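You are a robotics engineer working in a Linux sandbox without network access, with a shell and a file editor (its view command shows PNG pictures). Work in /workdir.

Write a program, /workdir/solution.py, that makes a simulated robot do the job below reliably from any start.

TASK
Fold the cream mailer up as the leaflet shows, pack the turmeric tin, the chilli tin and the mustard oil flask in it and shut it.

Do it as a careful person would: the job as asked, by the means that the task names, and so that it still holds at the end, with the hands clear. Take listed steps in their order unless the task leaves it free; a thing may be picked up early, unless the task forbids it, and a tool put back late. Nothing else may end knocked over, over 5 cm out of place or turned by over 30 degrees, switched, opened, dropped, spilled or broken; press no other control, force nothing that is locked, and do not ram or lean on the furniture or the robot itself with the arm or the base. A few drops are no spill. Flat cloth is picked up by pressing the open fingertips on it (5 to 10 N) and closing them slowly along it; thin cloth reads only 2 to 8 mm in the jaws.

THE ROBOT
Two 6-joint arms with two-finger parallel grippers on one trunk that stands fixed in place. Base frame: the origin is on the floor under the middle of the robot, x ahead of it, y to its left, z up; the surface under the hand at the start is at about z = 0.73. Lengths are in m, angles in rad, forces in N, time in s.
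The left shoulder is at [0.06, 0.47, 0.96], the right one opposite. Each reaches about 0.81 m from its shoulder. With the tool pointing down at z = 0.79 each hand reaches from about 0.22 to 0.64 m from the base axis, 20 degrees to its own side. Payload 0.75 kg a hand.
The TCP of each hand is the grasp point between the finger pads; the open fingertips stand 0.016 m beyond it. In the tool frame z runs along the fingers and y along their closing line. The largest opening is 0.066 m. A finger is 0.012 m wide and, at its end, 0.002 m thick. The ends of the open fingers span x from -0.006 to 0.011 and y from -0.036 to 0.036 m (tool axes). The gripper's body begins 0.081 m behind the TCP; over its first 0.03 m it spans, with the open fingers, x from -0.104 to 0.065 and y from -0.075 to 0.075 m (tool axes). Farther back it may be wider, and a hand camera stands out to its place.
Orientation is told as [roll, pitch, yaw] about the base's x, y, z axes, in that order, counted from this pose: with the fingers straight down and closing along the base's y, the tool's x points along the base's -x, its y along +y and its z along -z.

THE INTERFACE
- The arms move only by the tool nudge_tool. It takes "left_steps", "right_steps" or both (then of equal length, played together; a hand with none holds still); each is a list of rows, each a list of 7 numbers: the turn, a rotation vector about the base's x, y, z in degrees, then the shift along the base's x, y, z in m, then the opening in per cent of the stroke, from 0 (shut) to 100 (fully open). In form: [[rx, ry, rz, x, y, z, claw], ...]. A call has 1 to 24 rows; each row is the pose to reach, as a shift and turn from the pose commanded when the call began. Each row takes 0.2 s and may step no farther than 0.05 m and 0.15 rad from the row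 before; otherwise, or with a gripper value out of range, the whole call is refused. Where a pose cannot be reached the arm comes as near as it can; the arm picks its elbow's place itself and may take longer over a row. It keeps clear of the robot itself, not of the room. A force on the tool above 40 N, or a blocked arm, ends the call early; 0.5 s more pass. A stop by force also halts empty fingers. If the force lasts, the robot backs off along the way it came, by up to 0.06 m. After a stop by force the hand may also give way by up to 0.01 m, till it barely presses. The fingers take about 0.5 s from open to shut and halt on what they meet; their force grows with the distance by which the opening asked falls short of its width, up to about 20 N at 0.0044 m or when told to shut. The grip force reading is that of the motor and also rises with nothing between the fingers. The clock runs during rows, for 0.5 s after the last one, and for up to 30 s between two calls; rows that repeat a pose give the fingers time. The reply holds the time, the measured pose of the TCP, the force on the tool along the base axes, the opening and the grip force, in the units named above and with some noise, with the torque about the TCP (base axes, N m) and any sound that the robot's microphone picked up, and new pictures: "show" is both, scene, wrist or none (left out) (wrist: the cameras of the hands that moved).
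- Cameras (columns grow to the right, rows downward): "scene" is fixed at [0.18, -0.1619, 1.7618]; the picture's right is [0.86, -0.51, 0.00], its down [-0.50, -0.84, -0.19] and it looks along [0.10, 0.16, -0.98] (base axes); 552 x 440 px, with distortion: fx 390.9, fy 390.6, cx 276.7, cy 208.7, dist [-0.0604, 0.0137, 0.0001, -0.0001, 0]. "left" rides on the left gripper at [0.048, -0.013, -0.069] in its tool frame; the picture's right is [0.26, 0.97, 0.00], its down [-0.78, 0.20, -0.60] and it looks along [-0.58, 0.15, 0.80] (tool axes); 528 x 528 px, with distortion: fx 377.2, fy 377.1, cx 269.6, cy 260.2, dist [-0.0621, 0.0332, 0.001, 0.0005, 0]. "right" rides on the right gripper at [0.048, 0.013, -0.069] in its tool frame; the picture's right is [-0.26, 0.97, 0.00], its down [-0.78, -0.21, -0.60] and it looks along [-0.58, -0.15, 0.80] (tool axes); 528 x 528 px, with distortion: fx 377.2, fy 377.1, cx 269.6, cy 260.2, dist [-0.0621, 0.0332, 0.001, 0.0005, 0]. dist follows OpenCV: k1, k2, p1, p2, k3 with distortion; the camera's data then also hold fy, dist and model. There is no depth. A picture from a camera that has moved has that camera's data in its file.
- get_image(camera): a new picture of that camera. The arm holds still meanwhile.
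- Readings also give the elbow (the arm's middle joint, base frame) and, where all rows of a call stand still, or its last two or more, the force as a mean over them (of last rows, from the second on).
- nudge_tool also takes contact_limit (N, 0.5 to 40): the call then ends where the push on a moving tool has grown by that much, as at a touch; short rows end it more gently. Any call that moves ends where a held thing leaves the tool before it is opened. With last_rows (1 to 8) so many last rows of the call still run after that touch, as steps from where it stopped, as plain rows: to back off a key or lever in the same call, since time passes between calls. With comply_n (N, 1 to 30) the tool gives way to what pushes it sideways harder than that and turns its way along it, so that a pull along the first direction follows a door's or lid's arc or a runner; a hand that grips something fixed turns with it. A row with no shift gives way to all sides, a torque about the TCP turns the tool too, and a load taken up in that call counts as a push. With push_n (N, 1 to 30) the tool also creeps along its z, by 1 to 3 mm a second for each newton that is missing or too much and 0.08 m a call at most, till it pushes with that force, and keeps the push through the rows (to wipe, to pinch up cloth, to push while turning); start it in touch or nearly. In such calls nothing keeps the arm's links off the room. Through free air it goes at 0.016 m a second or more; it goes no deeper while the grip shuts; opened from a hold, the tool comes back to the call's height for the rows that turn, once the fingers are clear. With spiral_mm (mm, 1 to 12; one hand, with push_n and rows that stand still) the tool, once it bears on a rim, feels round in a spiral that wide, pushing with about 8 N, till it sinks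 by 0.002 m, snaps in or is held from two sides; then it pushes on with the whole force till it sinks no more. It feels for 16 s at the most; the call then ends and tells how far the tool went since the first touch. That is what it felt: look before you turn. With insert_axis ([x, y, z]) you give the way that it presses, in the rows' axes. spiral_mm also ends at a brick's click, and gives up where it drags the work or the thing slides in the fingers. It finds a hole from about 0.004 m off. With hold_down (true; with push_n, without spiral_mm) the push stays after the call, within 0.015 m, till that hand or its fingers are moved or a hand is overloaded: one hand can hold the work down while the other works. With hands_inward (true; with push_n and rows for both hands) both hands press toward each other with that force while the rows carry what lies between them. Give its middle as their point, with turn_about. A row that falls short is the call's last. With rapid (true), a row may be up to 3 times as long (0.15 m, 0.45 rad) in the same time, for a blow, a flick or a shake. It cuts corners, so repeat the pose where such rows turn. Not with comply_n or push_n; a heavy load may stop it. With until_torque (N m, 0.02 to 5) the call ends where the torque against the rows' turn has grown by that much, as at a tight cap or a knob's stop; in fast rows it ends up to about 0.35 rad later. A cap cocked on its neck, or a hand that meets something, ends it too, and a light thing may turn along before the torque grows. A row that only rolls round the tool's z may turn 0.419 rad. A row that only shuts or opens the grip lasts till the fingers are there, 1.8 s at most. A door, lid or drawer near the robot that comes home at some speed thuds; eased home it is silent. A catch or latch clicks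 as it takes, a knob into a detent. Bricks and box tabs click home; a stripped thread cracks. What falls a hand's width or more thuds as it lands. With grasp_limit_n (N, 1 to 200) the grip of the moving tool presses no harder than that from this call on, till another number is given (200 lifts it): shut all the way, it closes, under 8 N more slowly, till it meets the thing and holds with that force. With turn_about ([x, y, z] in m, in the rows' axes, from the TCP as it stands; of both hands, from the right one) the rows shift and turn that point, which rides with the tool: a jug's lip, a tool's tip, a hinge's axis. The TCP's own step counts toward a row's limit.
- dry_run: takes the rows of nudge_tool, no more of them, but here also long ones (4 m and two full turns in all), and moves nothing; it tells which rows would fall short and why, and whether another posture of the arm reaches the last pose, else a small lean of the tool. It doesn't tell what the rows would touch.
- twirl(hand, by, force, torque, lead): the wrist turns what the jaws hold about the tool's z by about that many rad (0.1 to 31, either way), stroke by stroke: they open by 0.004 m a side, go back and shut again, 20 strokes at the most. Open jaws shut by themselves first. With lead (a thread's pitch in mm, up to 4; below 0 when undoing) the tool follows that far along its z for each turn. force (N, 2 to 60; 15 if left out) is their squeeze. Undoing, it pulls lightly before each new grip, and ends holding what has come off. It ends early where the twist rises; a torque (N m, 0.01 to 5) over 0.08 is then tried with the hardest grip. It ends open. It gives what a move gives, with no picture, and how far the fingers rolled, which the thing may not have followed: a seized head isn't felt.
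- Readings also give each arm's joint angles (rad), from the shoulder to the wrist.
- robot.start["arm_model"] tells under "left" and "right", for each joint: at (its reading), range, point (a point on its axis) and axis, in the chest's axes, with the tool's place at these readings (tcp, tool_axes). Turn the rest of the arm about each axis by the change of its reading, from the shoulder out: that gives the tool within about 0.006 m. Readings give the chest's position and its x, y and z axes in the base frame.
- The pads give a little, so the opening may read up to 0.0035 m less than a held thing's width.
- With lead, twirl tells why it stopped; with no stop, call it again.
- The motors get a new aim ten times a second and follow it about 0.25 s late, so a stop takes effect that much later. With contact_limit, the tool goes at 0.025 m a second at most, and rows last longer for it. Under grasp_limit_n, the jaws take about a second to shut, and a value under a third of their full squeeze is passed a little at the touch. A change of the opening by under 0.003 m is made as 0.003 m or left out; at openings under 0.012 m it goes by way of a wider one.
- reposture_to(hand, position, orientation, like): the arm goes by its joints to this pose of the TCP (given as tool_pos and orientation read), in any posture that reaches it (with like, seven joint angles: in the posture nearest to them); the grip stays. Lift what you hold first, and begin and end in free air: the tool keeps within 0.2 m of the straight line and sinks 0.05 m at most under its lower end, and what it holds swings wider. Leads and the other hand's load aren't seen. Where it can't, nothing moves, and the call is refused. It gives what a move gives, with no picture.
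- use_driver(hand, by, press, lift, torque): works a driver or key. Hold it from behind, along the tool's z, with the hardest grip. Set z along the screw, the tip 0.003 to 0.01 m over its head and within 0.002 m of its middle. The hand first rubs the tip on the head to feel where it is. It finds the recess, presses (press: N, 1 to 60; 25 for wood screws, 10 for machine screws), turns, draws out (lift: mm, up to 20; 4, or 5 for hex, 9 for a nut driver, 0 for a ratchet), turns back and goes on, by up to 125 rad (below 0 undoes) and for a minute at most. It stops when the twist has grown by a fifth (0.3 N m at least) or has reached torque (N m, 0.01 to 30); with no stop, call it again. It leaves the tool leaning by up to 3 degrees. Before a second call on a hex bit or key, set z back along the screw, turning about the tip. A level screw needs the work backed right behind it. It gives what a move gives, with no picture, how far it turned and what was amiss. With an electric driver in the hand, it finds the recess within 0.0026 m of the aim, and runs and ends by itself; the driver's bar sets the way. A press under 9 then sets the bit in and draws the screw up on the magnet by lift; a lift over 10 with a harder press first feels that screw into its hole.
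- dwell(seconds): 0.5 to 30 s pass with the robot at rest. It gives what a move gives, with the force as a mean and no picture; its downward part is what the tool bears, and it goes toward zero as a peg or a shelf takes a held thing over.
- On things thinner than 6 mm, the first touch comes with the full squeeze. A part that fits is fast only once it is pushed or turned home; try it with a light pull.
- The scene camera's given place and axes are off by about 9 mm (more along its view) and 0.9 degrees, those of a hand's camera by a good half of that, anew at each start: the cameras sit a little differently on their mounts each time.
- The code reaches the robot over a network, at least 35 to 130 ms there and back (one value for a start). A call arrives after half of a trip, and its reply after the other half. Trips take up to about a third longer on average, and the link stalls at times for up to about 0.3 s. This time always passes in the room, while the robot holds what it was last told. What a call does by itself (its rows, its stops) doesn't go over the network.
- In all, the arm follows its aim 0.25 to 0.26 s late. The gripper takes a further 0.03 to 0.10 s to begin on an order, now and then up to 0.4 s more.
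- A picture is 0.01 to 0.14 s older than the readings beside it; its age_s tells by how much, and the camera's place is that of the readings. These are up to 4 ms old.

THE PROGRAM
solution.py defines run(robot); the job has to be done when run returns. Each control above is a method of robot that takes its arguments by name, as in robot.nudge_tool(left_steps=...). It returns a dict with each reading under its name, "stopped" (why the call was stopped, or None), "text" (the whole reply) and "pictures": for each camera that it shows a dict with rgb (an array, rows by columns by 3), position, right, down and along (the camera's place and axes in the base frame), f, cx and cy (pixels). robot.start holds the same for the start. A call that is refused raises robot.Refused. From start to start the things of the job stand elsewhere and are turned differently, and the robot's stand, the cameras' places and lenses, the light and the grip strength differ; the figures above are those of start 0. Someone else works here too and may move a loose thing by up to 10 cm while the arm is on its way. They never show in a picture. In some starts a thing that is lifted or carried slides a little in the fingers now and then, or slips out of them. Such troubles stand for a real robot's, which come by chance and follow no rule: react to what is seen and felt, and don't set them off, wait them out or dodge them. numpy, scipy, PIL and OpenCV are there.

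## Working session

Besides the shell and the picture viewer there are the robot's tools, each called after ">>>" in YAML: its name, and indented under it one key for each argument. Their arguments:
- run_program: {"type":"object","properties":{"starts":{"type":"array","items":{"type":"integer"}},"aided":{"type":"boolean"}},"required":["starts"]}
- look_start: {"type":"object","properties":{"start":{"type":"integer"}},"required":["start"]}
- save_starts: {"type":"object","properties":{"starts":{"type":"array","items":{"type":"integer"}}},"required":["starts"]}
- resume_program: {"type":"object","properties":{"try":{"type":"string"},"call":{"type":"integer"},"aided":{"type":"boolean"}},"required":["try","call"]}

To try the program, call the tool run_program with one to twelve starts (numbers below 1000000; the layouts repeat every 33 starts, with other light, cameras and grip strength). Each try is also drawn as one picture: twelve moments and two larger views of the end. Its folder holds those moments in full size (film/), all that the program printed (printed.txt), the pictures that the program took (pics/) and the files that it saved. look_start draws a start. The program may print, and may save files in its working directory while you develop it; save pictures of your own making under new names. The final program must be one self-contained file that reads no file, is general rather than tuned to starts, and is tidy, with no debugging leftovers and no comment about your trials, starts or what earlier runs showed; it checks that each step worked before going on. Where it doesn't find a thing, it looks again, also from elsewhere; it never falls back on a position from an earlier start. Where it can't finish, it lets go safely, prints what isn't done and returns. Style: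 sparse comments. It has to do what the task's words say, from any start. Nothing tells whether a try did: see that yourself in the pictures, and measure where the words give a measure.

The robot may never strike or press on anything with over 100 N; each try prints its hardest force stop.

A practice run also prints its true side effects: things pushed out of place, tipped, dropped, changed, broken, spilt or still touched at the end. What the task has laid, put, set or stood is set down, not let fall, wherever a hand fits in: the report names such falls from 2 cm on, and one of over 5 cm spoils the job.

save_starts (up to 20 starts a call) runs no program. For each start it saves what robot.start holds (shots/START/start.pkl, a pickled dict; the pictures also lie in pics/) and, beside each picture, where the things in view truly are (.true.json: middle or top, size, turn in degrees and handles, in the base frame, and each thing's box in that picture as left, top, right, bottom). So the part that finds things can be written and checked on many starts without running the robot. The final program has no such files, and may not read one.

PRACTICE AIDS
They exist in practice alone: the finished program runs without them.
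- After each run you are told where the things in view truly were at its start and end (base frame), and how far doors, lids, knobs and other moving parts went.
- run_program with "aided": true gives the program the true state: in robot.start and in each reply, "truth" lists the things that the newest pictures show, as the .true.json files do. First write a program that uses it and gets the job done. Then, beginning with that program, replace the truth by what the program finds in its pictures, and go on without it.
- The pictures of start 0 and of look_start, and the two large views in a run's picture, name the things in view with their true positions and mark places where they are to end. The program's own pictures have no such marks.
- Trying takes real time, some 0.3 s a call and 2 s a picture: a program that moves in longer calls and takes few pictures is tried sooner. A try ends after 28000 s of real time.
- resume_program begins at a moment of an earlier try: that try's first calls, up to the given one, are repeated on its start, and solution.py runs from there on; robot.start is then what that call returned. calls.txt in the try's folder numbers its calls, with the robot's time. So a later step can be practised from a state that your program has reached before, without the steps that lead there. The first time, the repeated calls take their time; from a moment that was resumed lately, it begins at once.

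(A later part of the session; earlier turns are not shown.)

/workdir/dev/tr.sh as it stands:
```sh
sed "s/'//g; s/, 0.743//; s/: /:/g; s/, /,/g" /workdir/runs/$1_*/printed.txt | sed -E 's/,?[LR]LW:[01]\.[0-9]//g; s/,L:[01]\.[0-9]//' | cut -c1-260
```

```bash
cd /workdir; sh dev/tr.sh 045 | sed -E 's/ (L|R) \[[-0-9,]*\] g0 F\[[-0-9,]*\]//; s/box \[[-0-9.,]*\] //; s/,L[BF]E:[0-9.]*//g' | sed -n 5,26p
```

```text
bite t202 R [-23,183,45] g66 F[-1,-2,-2]  [120] -91.0 0 {BW:83.8,FW:84.5,RBE:93.7,RFE:89.7,RIW:16.3,ROW:7.1,RWT:21.7}
let_go t204 R [-23,210,16] g66 F[0,1,3]  [122] -91.0 0 {BW:83.7,FW:84.5,RBE:93.7,RFE:89.7,RIW:1.2,RWT:4.5}
bite t205 R [-24,206,0] g66 F[-2,-3,7]  [124] -91.0 0 {BW:83.7,FW:84.5,RBE:93.7,RFE:89.7,RIW:1.2,RWT:4.5}
bite t206 R [-23,197,0] g66 F[-2,-5,7]  [126] -91.0 0 {BW:83.7,FW:84.5,RBE:93.7,RFE:89.6,RIW:1.2,RWT:4.5}
bite t208 R [-23,122,96] g66 F[-3,-4,1]  [128] -91.0 0 {BW:83.7,FW:84.5,RFE:89.6,RIW:11.2,ROW:59.5,RWT:16.7}
raise_side t210 R [-22,119,48] g16 F[0,0,2]  [130] -91.0 0 {BW:83.7,FW:84.5,RBE:93.7,RFE:89.6,RIW:6.5,ROW:61.9,RWT:11.1}
raise_side t211 R [-23,115,46] g4 F[1,1,1]  [132] -91.0 0 {BW:83.7,FW:84.5,RBE:93.7,RFE:89.6,RIW:5.1,ROW:64.2,RWT:11.7}
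raise_side t214 R [-22,144,8] g5 F[0,0,3]  [134] -91.0 0 {BW:83.7,FW:84.5,RBE:93.7,RFE:89.6,RIW:6.8,ROW:7.2,RWT:68.1}
raise_side t216 R [-24,161,109] g40 F[-1,-1,-2]  [136] -91.0 0 {BW:83.7,FW:84.5,RFE:89.6,RIW:3.4,ROW:28.8,RWT:34.1}
roll_side t217 R [-22,183,57] g66 F[0,0,2]  [138] -91.0 0 {BW:83.7,FW:84.5,RIW:3.4,ROW:28.8,RWT:34.1}
roll_side t219 R [-21,90,78] g66 F[-2,-3,1]  [140] -91.0 0 {BW:83.7,FW:84.5,RBE:93.7,RFE:89.6,RIW:8.1,ROW:67.0,RWT:56.3}
roll_side t220 R [-21,57,68] g66 F[-2,-2,1]  [142] -91.0 0 {BW:83.7,FW:84.5,RBE:93.7,RFE:89.6,RIW:8.8,ROW:89.9,RWT:61.7}
roll_side t221 R [-21,52,56] g55 F[-2,-4,2]  [144] -91.0 0 {BW:83.7,FW:84.5,RBE:93.7,RFE:93.9,RIW:11.6,ROW:90.8,RWT:75.8}
roll_side t222 R [-21,52,43] g43 F[-1,-4,3]  [146] -91.0 0 {BW:84.3,FW:84.4,RBE:99.3,RFE:92.5,RIW:22.1,ROW:90.7,RWT:85.3}
roll_side t223 R [-21,58,31] g34 F[-3,-4,3]  [148] -91.0 0 {BW:84.6,FW:84.4,RBE:95.1,RFE:94.7,RIW:37.7,ROW:90.8,RWT:92.6}
roll_side t224 R [-20,69,23] g22 F[-2,-5,3]  [150] -91.0 0 {BW:84.8,FW:84.8,RBE:94.0,RFE:94.0,RIW:58.8,ROW:90.7,RWT:94.1}
roll_side t225 R [-20,76,23] g15 F[-1,-1,13]  [152] -91.0 0 {BW:84.6,FW:84.8,RBE:93.2,RFE:92.4,RIW:70.8,ROW:90.6,RWT:92.7}

roll_side t227 R [-20,77,22] g13 F[-2,0,15]  [154] -91.0 0 {BW:84.4,FW:84.8,RBE:92.5,RFE:89.8,RIW:77.1,ROW:90.3,RWT:88.6}

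roll_side t228 R [-21,74,22] g26 F[0,2,-3]  [156] -91.0 0 {BW:84.4,FW:84.8,RBE:89.3,RFE:89.3,RIW:73.3,ROW:88.8,RWT:87.9}
roll_side t229 R [-20,65,21] g50 F[2,5,-2]  [158] -91.0 0 {BW:84.4,FW:84.8,RBE:89.2,RFE:89.2,RIW:65.7,ROW:88.2,RWT:83.3}
```

```bash
cd /workdir && ls dev runs | head -100 && cat dev/a_core.py
```

```text
dev:
a_core.py
b_cal.py
base0.py
c_box.py
e2.py
e3.py
e4.py
e5.py
e6.py
e7.py
e8.py
e9.py
f_steps.py
fit1.py
fit2.py
fit3.py
fit4.py
geo.py
kin0.py
layouts.pkl
lib.py
mk.sh
mock.py
mont.py
stiff.py
tr.sh
vis0.py
z_dev.py

runs:
003_start0
004_start0
004_start16
004_start8
005_start0
006_start0
007_start0
008_start0
009_start0
010_start0
011_start0
012_start0
013_start0
014_start0
015_start0
016_start0
017_start0
018_start0
019_start0
020_start0
021_start0
022_start0
023_start0
024_start0
025_start0
026_start0
027_start0
028_start0
029_start0
030_start0
031_start0
032_start0
033_start0
034_start0
035_start0
036_start0
037_start0
038_start0
039_start0
040_start0
041_start0
042_start0
043_start0
044_start0
045_start0
"""Fold a roll-end mailer, pack two tins and a flask in it and shut it.

Lengths are in mm and angles in degrees, except for joint angles and at the robot's interface.
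"""
import re
from collections import namedtuple

import cv2
import numpy as np
from scipy.optimize import least_squares
from scipy.spatial.transform import Rotation

D = np.pi / 180
HANDS = ('left', 'right')
SIDE = {'left': 1, 'right': -1}
OTHER = {'left': 'right', 'right': 'left'}
DOWN = np.diag([-1., 1., -1.])
STROKE = 66.
BOARD_Z = 742.
CARD = 1.5


class Trouble(Exception):
    pass


# ---------------------------------------------------------------- geometry

def vec(*v):
    return np.array(v, float)


def unit(v):
    return v / (np.linalg.norm(v, axis=-1, keepdims=True) + 1e-12)


def sin(a):
    return np.sin(a * D)


def cos(a):
    return np.cos(a * D)


def rx(a):
    c, s = cos(a), sin(a)
    return np.array([[1, 0, 0], [0, c, -s], [0, s, c]])


def ry(a):
    c, s = cos(a), sin(a)
    return np.array([[c, 0, s], [0, 1, 0], [-s, 0, c]])


def rz(a):
    c, s = cos(a), sin(a)
    return np.array([[c, -s, 0], [s, c, 0], [0, 0, 1]])


def turn(v):
    return cv2.Rodrigues(np.asarray(v, float) * D)[0]


def turn_of(R):
    return Rotation.from_matrix(R).as_rotvec() / D


def shifted(pose, x):
    return pose[0] + x[:3], turn(x[3:6]) @ pose[1]


def lean(azimuth, tilt, spin=0):
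    """Fingers down, spun about the vertical, then leaning so that they point toward the azimuth."""
    return rz(azimuth) @ ry(-tilt) @ rz(spin - azimuth) @ DOWN


# ---------------------------------------------------------------- arms

UPPER, FORE, WRIST = vec(59.5, 0, 300), 300., 199.8
Q_LOW = vec(-3.05, -1.81, 0.04, -3.05, -1.83, -3.05)
Q_HIGH = vec(3.05, 1.22, 3.10, 3.05, 2.19, 3.05)
STIFFNESS = vec(150, 250, 230, 40, 130, 10)
ARM_SPREAD = np.r_[[1.5] * 6, [6.] * 3, [.5] * 3, 4, 4, 1.5, .4, .4]


def shoulder(hand):
    return vec(60, 470 * SIDE[hand], 960)


def forward(hand, q):
    s, a = -SIDE[hand], q / D
    A = rz(s * a[0]) @ ry(a[1])
    B = A @ ry(a[2])
    R = B @ rz(s * a[3]) @ ry(a[4]) @ rz(s * a[5])
    return shoulder(hand) + A @ UPPER + B[:, 2] * FORE + R[:, 2] * WRIST, R


def inverse(hand, p, R):
    s = -SIDE[hand]
    w = p - R[:, 2] * WRIST - shoulder(hand)
    upper, crank = np.linalg.norm(UPPER), np.arctan2(UPPER[0], UPPER[2])
    c = (w @ w - upper ** 2 - FORE ** 2) / (2 * upper * FORE)
    if abs(c) > 1:
        return None
    bend, waist = np.arccos(c), np.arctan2(w[1], w[0])
    lift = np.arctan2(np.hypot(w[0], w[1]), w[2]) - np.arctan2(FORE * np.sin(bend), upper + FORE * c) - crank
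    M = (rz(waist / D) @ ry((lift + bend + crank) / D)).T @ R
    return vec(s * waist, lift, bend + crank, s * np.arctan2(M[1, 2], M[0, 2]),
               np.arccos(np.clip(M[2, 2], -1, 1)), s * np.arctan2(M[2, 1], -M[2, 0]))


def sag_and_play(q):
    """How far each joint rests off its command under gravity, and the half width of its friction band."""
    lift, fore = q[1], q[1] + q[2]
    hand = np.sin(fore) * np.cos(q[4]) + np.cos(fore) * np.sin(q[4]) * np.cos(q[3])
    elbow = 3.43 * np.sin(fore) + .79 * hand
    torque = elbow + 5.97 * np.sin(lift) + .99 * np.cos(lift)
    sag = vec(0, .21 * torque - .05, .25 + .025 * elbow, 0, .12 * hand, 0)
    return sag * D, vec(.17, .41 + .1 * torque, .4, .18, .27, .19) * D


class Arm:
    """One arm with its calibration: joint offsets, camera mount and foot."""

    def __init__(self, hand, start):
        self.hand = hand
        p, R = self.read_pose(start)
        c, Rc = given_pose(start['pictures'][hand])
        self.mount = R.T @ (c - p), R.T @ Rc
        self.cal = np.zeros(17)
        self.command, self.anchored = None, False
        self.heading = np.zeros(6)
        self.update(start)
        self.goal, self.load = self.q, np.zeros(6)
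        self.claw, self.push, self.finger = self.gap, np.zeros(3), 0

    def read_pose(self, reply):
        R = Rotation.from_euler('xyz', reply[self.hand + '_orientation']).as_matrix() @ DOWN
        return 1000 * vec(*reply[self.hand + '_tool_pos']), R

    def update(self, reply):
        q = vec(*reply[self.hand + '_joint angles'])[[0, 1, 3, 4, 5, 6]]
        fine = inverse(self.hand, *self.read_pose(reply))
        self.q = (q + fine) / 2 if fine is not None and np.abs(fine - q).max() < .006 else q
        self.gap = 1000 * reply[self.hand + '_finger_gap']
        self.force = vec(*reply[self.hand + '_force'])

    def halt(self):
        """After a stop the robot commands the pose that keeps the arm where it is; that is known only roughly."""
        self.command = Pose(*forward(self.hand, self.q - .85 * sag_and_play(self.q)[0]), self.gap)
        self.anchored = False

    def stand(self):
        self.halt()
        self.goal, self.push, self.heading, self.load = self.q, np.zeros(3), np.zeros(6), np.zeros(6)

    def pose(self, q=None, cal=None):
        cal = self.cal if cal is None else cal
        p, R = forward(self.hand, (self.q if q is None else q) + cal[:6] * D)
        foot, o = turn([cal[15], cal[16], 0]), shoulder(self.hand)
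        return o + foot @ (p - o) + cal[12:15], foot @ R

    def camera(self, q=None, cal=None):
        p, R = self.pose(q, cal)
        c, Rc = shifted(self.mount, (self.cal if cal is None else cal)[6:12])
        return p + R @ c, R @ Rc

    def solve(self, p, R):
        foot, o = turn([self.cal[15], self.cal[16], 0]), shoulder(self.hand)
        q = inverse(self.hand, o + foot.T @ (p - self.cal[12:15] - o), foot.T @ R)
        if q is None:
            return None
        q = q - self.cal[:6] * D
        return q if (q > Q_LOW + .03).all() and (q < Q_HIGH - .03).all() and q[2] > .36 else None

    def reach(self, pose):
        """The joints for a pose; at the limit of its reach the hand leans a little about the fingertip."""
        tip = tip_point(pose.gap, pose.finger)
        axis = unit(np.cross(pose.R[:, 2], pose.p - shoulder(self.hand)))
        for angle in np.arange(0, 10.1, .5):
            R = turn(axis * angle) @ pose.R
            q = self.solve(pose.p + (pose.R - R) @ tip, R)
            if q is not None:
                return q
        raise Trouble(f'the {self.hand} hand cannot reach its place')

    def give(self, q, point, force):
        """The joints' deflection under a force that the hand exerts at a point."""
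        p, R = self.pose(q)
        local = R.T @ (point - p)
        moved = [self.pose(q + dq) for dq in np.eye(6) * 1e-4]
        return np.array([(m[0] + m[1] @ local - point) @ force for m in moved]) * 10 / STIFFNESS

    def drive(self, q, load=np.zeros(6)):
        """The joint command that brings the soft joints to q: their friction opposes motion and a growing load."""
        sag, play = sag_and_play(q)
        sign = np.sign(load)
        growth = np.maximum(np.abs(load) - np.maximum(sign * self.load, 0), 0)
        self.heading = np.clip(self.heading + (q - self.goal + sign * growth) / (.12 * D), -1, 1)
        self.goal, self.load = q, load
        return q + load - sag + .9 * play * self.heading

    def order(self, q, pose):
        """The pose to command so that the hand comes to the given one, with the push that it asks for."""
        load = self.give(q, pose.p + pose.R @ tip_point(pose.gap, pose.finger), pose.push) if pose.push.any() else np.zeros(6)
        self.claw, self.push, self.finger = pose.gap, pose.push, pose.finger
        return Pose(*forward(self.hand, self.drive(q, load)), pose.gap)


# ---------------------------------------------------------------- cameras

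def given_pose(pic):
    u, _, vt = np.linalg.svd(np.array([pic['right'], pic['down'], pic['along']], float).T)
    return 1000 * vec(*pic['position']), u @ vt


class View:
    def __init__(self, pic, pose, q=None):
        self.rgb = np.ascontiguousarray(pic['rgb'])
        self.soft = cv2.GaussianBlur(self.rgb.astype(np.float32), (0, 0), .7)
        self.K = np.array([[pic['f'], 0, pic['cx']], [0, pic.get('fy', pic['f']), pic['cy']], [0, 0, 1.]])
        self.dist = vec(*pic.get('dist', [0] * 5))
        self.size = vec(*self.rgb.shape[1::-1])
        self.pose, self.q = pose, q

    def project(self, P, pose=None):
        c, R = self.pose if pose is None else pose
        X = (P - c) @ R
        z = np.maximum(X[..., 2], .1)
        x, y = X[..., 0] / z, X[..., 1] / z
        k1, k2, p1, p2, k3 = self.dist
        r2 = np.minimum(x * x + y * y, 2.)
        g = 1 + r2 * (k1 + r2 * (k2 + r2 * k3))
        u = x * g + 2 * p1 * np.clip(x * y, -2, 2) + p2 * (r2 + 2 * np.minimum(x * x, 2))
        v = y * g + 2 * p2 * np.clip(x * y, -2, 2) + p1 * (r2 + 2 * np.minimum(y * y, 2))
        return np.stack([u, v], -1) * self.K[[0, 1], [0, 1]] + self.K[:2, 2]

    def on_plane(self, uv, z):
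        n = cv2.undistortPoints(np.array(uv, float).reshape(-1, 1, 2), self.K, self.dist).reshape(-1, 2)
        rays = np.c_[n, np.ones(len(n))] @ self.pose[1].T
        return self.pose[0] + rays * ((z - self.pose[0][2]) / rays[:, 2])[:, None]

    def sample(self, uv, image=None):
        uv = np.clip(uv, -1e4, 1e4).astype(np.float32)
        return cv2.remap(self.soft if image is None else image, uv[..., 0], uv[..., 1], cv2.INTER_LINEAR)

    def inside(self, uv, margin=6):
        return ((uv > margin) & (uv < self.size - 1 - margin)).all(-1)

    def from_above(self, xs, ys, z):
        X, Y = np.meshgrid(xs, ys, indexing='ij')
        return self.sample(self.project(np.stack([X, Y, np.full(X.shape, z)], -1)))


def is_blue(c):
    return (c[..., 2] > 1.15 * c[..., 0]) & (c[..., 2] > 32)


def is_cream(c):
    return (c[..., 0] > .97 * c[..., 2]) & (c[..., 0] > 90) & (c[..., 2] > .6 * c[..., 0])


# ---------------------------------------------------------------- the flat blank

HALF_BLANK = np.array([
    (-103.1, 10.5), (-103.1, 89), (-101.6, 89.2), (-100.2, 110.4), (-85.7, 135.5), (-57.1, 135.5), (-53.6, 132),
    (-53.1, 91), (-52, 91), (-52, 145), (-49, 145.2), (-46, 198.4), (46, 198.4), (49, 145.2), (52, 145), (52, 91),
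    (53.1, 91), (53.6, 132), (57.1, 135.5), (85.7, 135.5), (100.2, 110.4), (101.6, 89.2), (103, 89), (105.2, 82.1),
    (107.6, 93.9), (116.3, 105.2), (129, 115.9), (147.4, 126.8), (183.3, 126.8), (198.5, 83.8), (202.9, 84),
    (202.9, 78.7), (231.9, 78.8), (239.5, 75.6), (246.5, 69.8), (249.4, 60.3), (249.4, 0)])
BLANK = np.r_[HALF_BLANK, HALF_BLANK[::-1] * [1, -1]]


def blank_edges():
    points, normals = [], []
    for i in (0, 2, 3, 4, 9, 10, 11, 12, 13, 18, 19, 20, 24, 25, 26, 27, 28, 31, 32, 33, 34, 35):
        if i in (9, 13):
            continue
        a, b = HALF_BLANK[i], HALF_BLANK[i + 1]
        length, t = np.linalg.norm(b - a), unit(b - a)
        for d in np.arange(3, length - 2, 4.):
            for s in (1, -1):
                points.append([*((a + t * d) * [1, s]), 0])
                normals.append([-t[1], t[0] * s, 0])
    return np.array(points), np.array(normals)


def match_blank(view, centre, reach, yaws):
    """Coarse place (x, y, yaw) of the flat blank in the view, with the share of it that was seen."""
    step = 3.
    xs = centre[0] + np.arange(-140 - reach, 290 + reach, step)
    ys = centre[1] + np.arange(-240 - reach, 240 + reach, step)
    top = view.from_above(xs, ys, BOARD_Z + CARD)
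    seen = is_cream(top).astype(np.float32) - is_blue(top)
    best = (-1, None)
    for yaw in yaws:
        shape = np.zeros((int(430 / step), int(480 / step)), np.uint8)
        corners = (BLANK @ rz(yaw)[:2, :2].T + [140, 240]) / step
        cv2.fillPoly(shape, [np.round(corners[:, ::-1] * 16).astype(np.int32)], 1, shift=4)
        ring = cv2.dilate(shape, np.ones((9, 9), np.uint8)) - shape
        rim = shape - cv2.erode(shape, np.ones((9, 9), np.uint8))
        pattern = rim.astype(np.float32) - ring
        _, score, _, (j, i) = cv2.minMaxLoc(cv2.matchTemplate(seen, pattern, cv2.TM_CCORR) / np.abs(pattern).sum())
        if score > best[0]:
            best = score, vec(xs[i] + 140, ys[j] + 240, yaw)
    return best


def edge_profiles(view, pose, P, along, out, reach):
    uv = view.project(P, pose)
    t = unit(view.project(P + along, pose) - uv)
    n = np.c_[t[:, 1], -t[:, 0]]
    n *= np.where(((view.project(P + out, pose) - uv) * n).sum(1) < 0, -1, 1)[:, None]
    d = np.arange(-reach - 5, reach + 5.01, .5)
    return uv, n, d, view.sample(uv[:, None] + n[:, None] * d[None, :, None])


def peak(d, slope, score):
    i, k = np.arange(len(score)), np.clip(score.argmax(1), 1, len(d) - 2)
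    a, b, c = slope[i, k - 1], slope[i, k], slope[i, k + 1]
    return d[k] + .5 * np.clip((a - c) / (2 * (a - 2 * b + c) - 1e-9), -1, 1), score[i, k]


def fit_camera(view, place):
    """The camera's pose from the outline of the blank that lies at place, and the pose's information matrix."""
    P, N = blank_edges()
    P, N = P @ rz(place[2]).T + [place[0], place[1], BOARD_Z + CARD], N @ rz(place[2]).T
    pose = view.pose
    for reach in (20, 14, 8, 4, 3, 2):
        uv, n, d, colour = edge_profiles(view, pose, P, np.cross([0, 0, 1], N), N, reach)
        slope = -np.gradient(colour[..., 0], axis=1) * 2
        wanted = np.zeros(slope.shape, bool)
        wanted[:, 10:-10] = is_blue(colour)[:, 20:] & is_cream(colour)[:, 4:-16]
        offset, strength = peak(d, slope, slope * wanted)
        ok = (strength > 8) & view.inside(uv)
        if ok.sum() < 40:
            return None
        found = (uv + n * offset[:, None])[ok]
        for _ in range(3):
            e, *others = [((view.project(P[ok], shifted(pose, x)) - found) * n[ok]).sum(1)
                          for x in np.r_[np.zeros((1, 6)), np.eye(6) * .01]]
            J = (np.array(others) - e).T / .01
            w = 1 / (1 + (e / max(.4, reach / 5)) ** 2)
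            H = J.T @ (J * w[:, None]) + np.diag([.1] * 3 + [.3] * 3) * (reach ** 2 / 4 if reach > 4 else .01)
            pose = shifted(pose, -np.linalg.solve(H, J.T @ (w * e)))
    return (pose, H / .4 ** 2) if np.median(np.abs(e)) < .5 else None


def locate_camera(view, place, reach):
    score, seen = match_blank(view, place, reach, place[2] + np.arange(-8, 9, 2))
    if score < .08:
        return None
    R = rz(place[2] - seen[2])
    view.pose = R @ (view.pose[0] - [*seen[:2], 0]) + [*place[:2], 0], R @ view.pose[1]
    return fit_camera(view, place)


# ---------------------------------------------------------------- motion

def tip_point(gap, finger):
    """Middle of a fingertip's inner edge in the tool frame; finger is +1 or -1, or 0 for between the two."""
    return vec(3.5, finger * gap / 2, 15.5)


Pose = namedtuple('Pose', 'p R gap push finger', defaults=(STROKE, np.zeros(3), 0))


def at(tip, R, gap=0., finger=0, push=(0, 0, 0)):
    return Pose(tip - R @ tip_point(gap, finger), R, gap, vec(*push), finger)


def between(a, b, u):
    p, gap, push, finger = (a[i] + (b[i] - a[i]) * u for i in (0, 2, 3, 4))
    return Pose(p, turn(turn_of(b.R @ a.R.T) * u) @ a.R, gap, push, finger)


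class Robot:
    def __init__(self, robot):
        self.robot = robot
        self.arms = {h: Arm(h, robot.start) for h in HANDS}
        self.scene_pose = given_pose(robot.start['pictures']['scene'])
        self.reply = robot.start
        self.heard = ''

    def take(self, reply):
        self.reply = reply
        for arm in self.arms.values():
            arm.update(reply)
        self.heard += ' '.join(line for line in reply['text'].split('\n') if re.search('sound|click', line))

    def aimed(self, hand):
        arm = self.arms[hand]
        return Pose(*arm.pose(arm.goal), arm.claw, arm.push, arm.finger)

    def anchor(self, hand, pose):
        """Move by the joints to an absolute pose, which makes the commanded pose known."""
        arm = self.arms[hand]
        q = arm.reach(pose)
        arm.goal, arm.push = arm.q, np.zeros(3)
        drive = arm.drive(q)
        p, R = forward(hand, drive)
        self.take(self.robot.reposture_to(
            hand=hand, position=(p / 1000).tolist(), orientation=Rotation.from_matrix(R @ DOWN).as_euler('xyz').tolist(),
            like=np.insert(drive, 2, 0).tolist()))
        arm.command, arm.anchored = Pose(p, R, arm.claw), True

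    def swing(self, hand, pose):
        """The way to a pose by the joints, which takes the wrist round on the side that is free."""
        arm = self.arms[hand]
        q = arm.reach(pose)
        n = int(np.ceil(np.abs(q - arm.goal).max() / .5 + .01))
        start = self.aimed(hand)
        return [between(start, pose, u)._replace(R=arm.pose(arm.goal + (q - arm.goal) * u)[1])
                for u in np.arange(1, n + 1) / n]

    def move(self, speed=100., settle=0, holding=False, **paths):
        """Take the hands through their lists of (position, axes, gap), which are played together."""
        paths = {h: [self.aimed(h)] + (p if isinstance(p, list) else [p]) for h, p in paths.items()}
        count = max(len(p) for p in paths.values())
        rows = {h: [] for h in paths}
        for i in range(1, count):
            legs = {h: (p[min(i - 1, len(p) - 1)], p[min(i, len(p) - 1)]) for h, p in paths.items()}
            size = max(max(np.linalg.norm(b[0] - a[0]), 4 * np.linalg.norm(turn_of(b[1] @ a[1].T)), abs(b[2] - a[2]) / 2)
                       for a, b in legs.values())
            load = max(np.linalg.norm(b.push) - np.linalg.norm(a.push) for a, b in legs.values())
            n = max(1, int(np.ceil(max(size / (.2 * speed), load / 5) - .05)))
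            for h, (a, b) in legs.items():
                rows[h] += [between(a, b, (k + 1) / n) for k in range(n)]
        joints = {h: [self.arms[h].reach(r) for r in rows[h]] for h in rows}
        orders = [{h: self.arms[h].order(joints[h][i], rows[h][i]) for h in rows} for i in range(len(next(iter(rows.values()))))]
        self.play(orders + orders[-1:] * settle, holding)

    def short_steps(self, orders):
        steps = [{h: self.arms[h].command for h in orders[0]}]
        for now in orders:
            last = steps[-1]
            n = 1 + int(max(max(np.linalg.norm(now[h].p - last[h].p) / 49, np.linalg.norm(turn_of(now[h].R @ last[h].R.T)) / 8.5)
                            for h in now))
            steps += [{h: between(last[h], now[h], (k + 1) / n) for h in now} for k in range(n)]
        return steps[1:]

    def play(self, orders, holding):
        """Run the orders. Card that folds away between the jaws counts as a slip, which matters only while holding."""
        slips = 0
        while orders:
            orders = self.short_steps(orders)
            batch, steps = orders[:24], {}
            for h in batch[0]:
                first, self.arms[h].command = self.arms[h].command, batch[-1][h]
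                steps[h + '_steps'] = [[*turn_of(o[h].R @ first.R.T).tolist(), *((o[h].p - first.p) / 1000).tolist(),
                                        float(np.clip(100 * o[h].gap / STROKE, 0, 100))] for o in batch]
            self.take(self.robot.nudge_tool(**steps))
            why = self.reply['stopped'] or next((line for line in self.reply['text'].split('\n') if re.search(r'\brow \d', line)), '')
            if not why:
                orders = orders[24:]
            elif 'left the tool' in why and not holding and slips < 6:
                slips += 1
                row = re.search(r'row (\d+)', why)
                still = {h: arm.command for h, arm in self.arms.items()}
                orders = [{**still, **o} for o in orders[min(int(row[1]), len(batch)) - 1 if row else 0:]]
                for arm in self.arms.values():
                    arm.halt()
            else:
                for arm in self.arms.values():
                    arm.stand()
                raise Trouble(f'a move ended early: {why}')

    def wait(self, seconds):
        self.take(self.robot.dwell(seconds=seconds))

    def look(self, camera):
        pic = self.robot.get_image(camera=camera)['pictures'][camera]
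        if camera == 'scene':
            return View(pic, self.scene_pose)
        arm = self.arms[camera]
        c, Rc = given_pose(pic)
        R = Rc @ arm.mount[1].T
        q = inverse(camera, c - R @ arm.mount[0], R)
        q = q if q is not None and np.abs(q - arm.q).max() < .03 else arm.q
        return View(pic, arm.camera(q), q)
```

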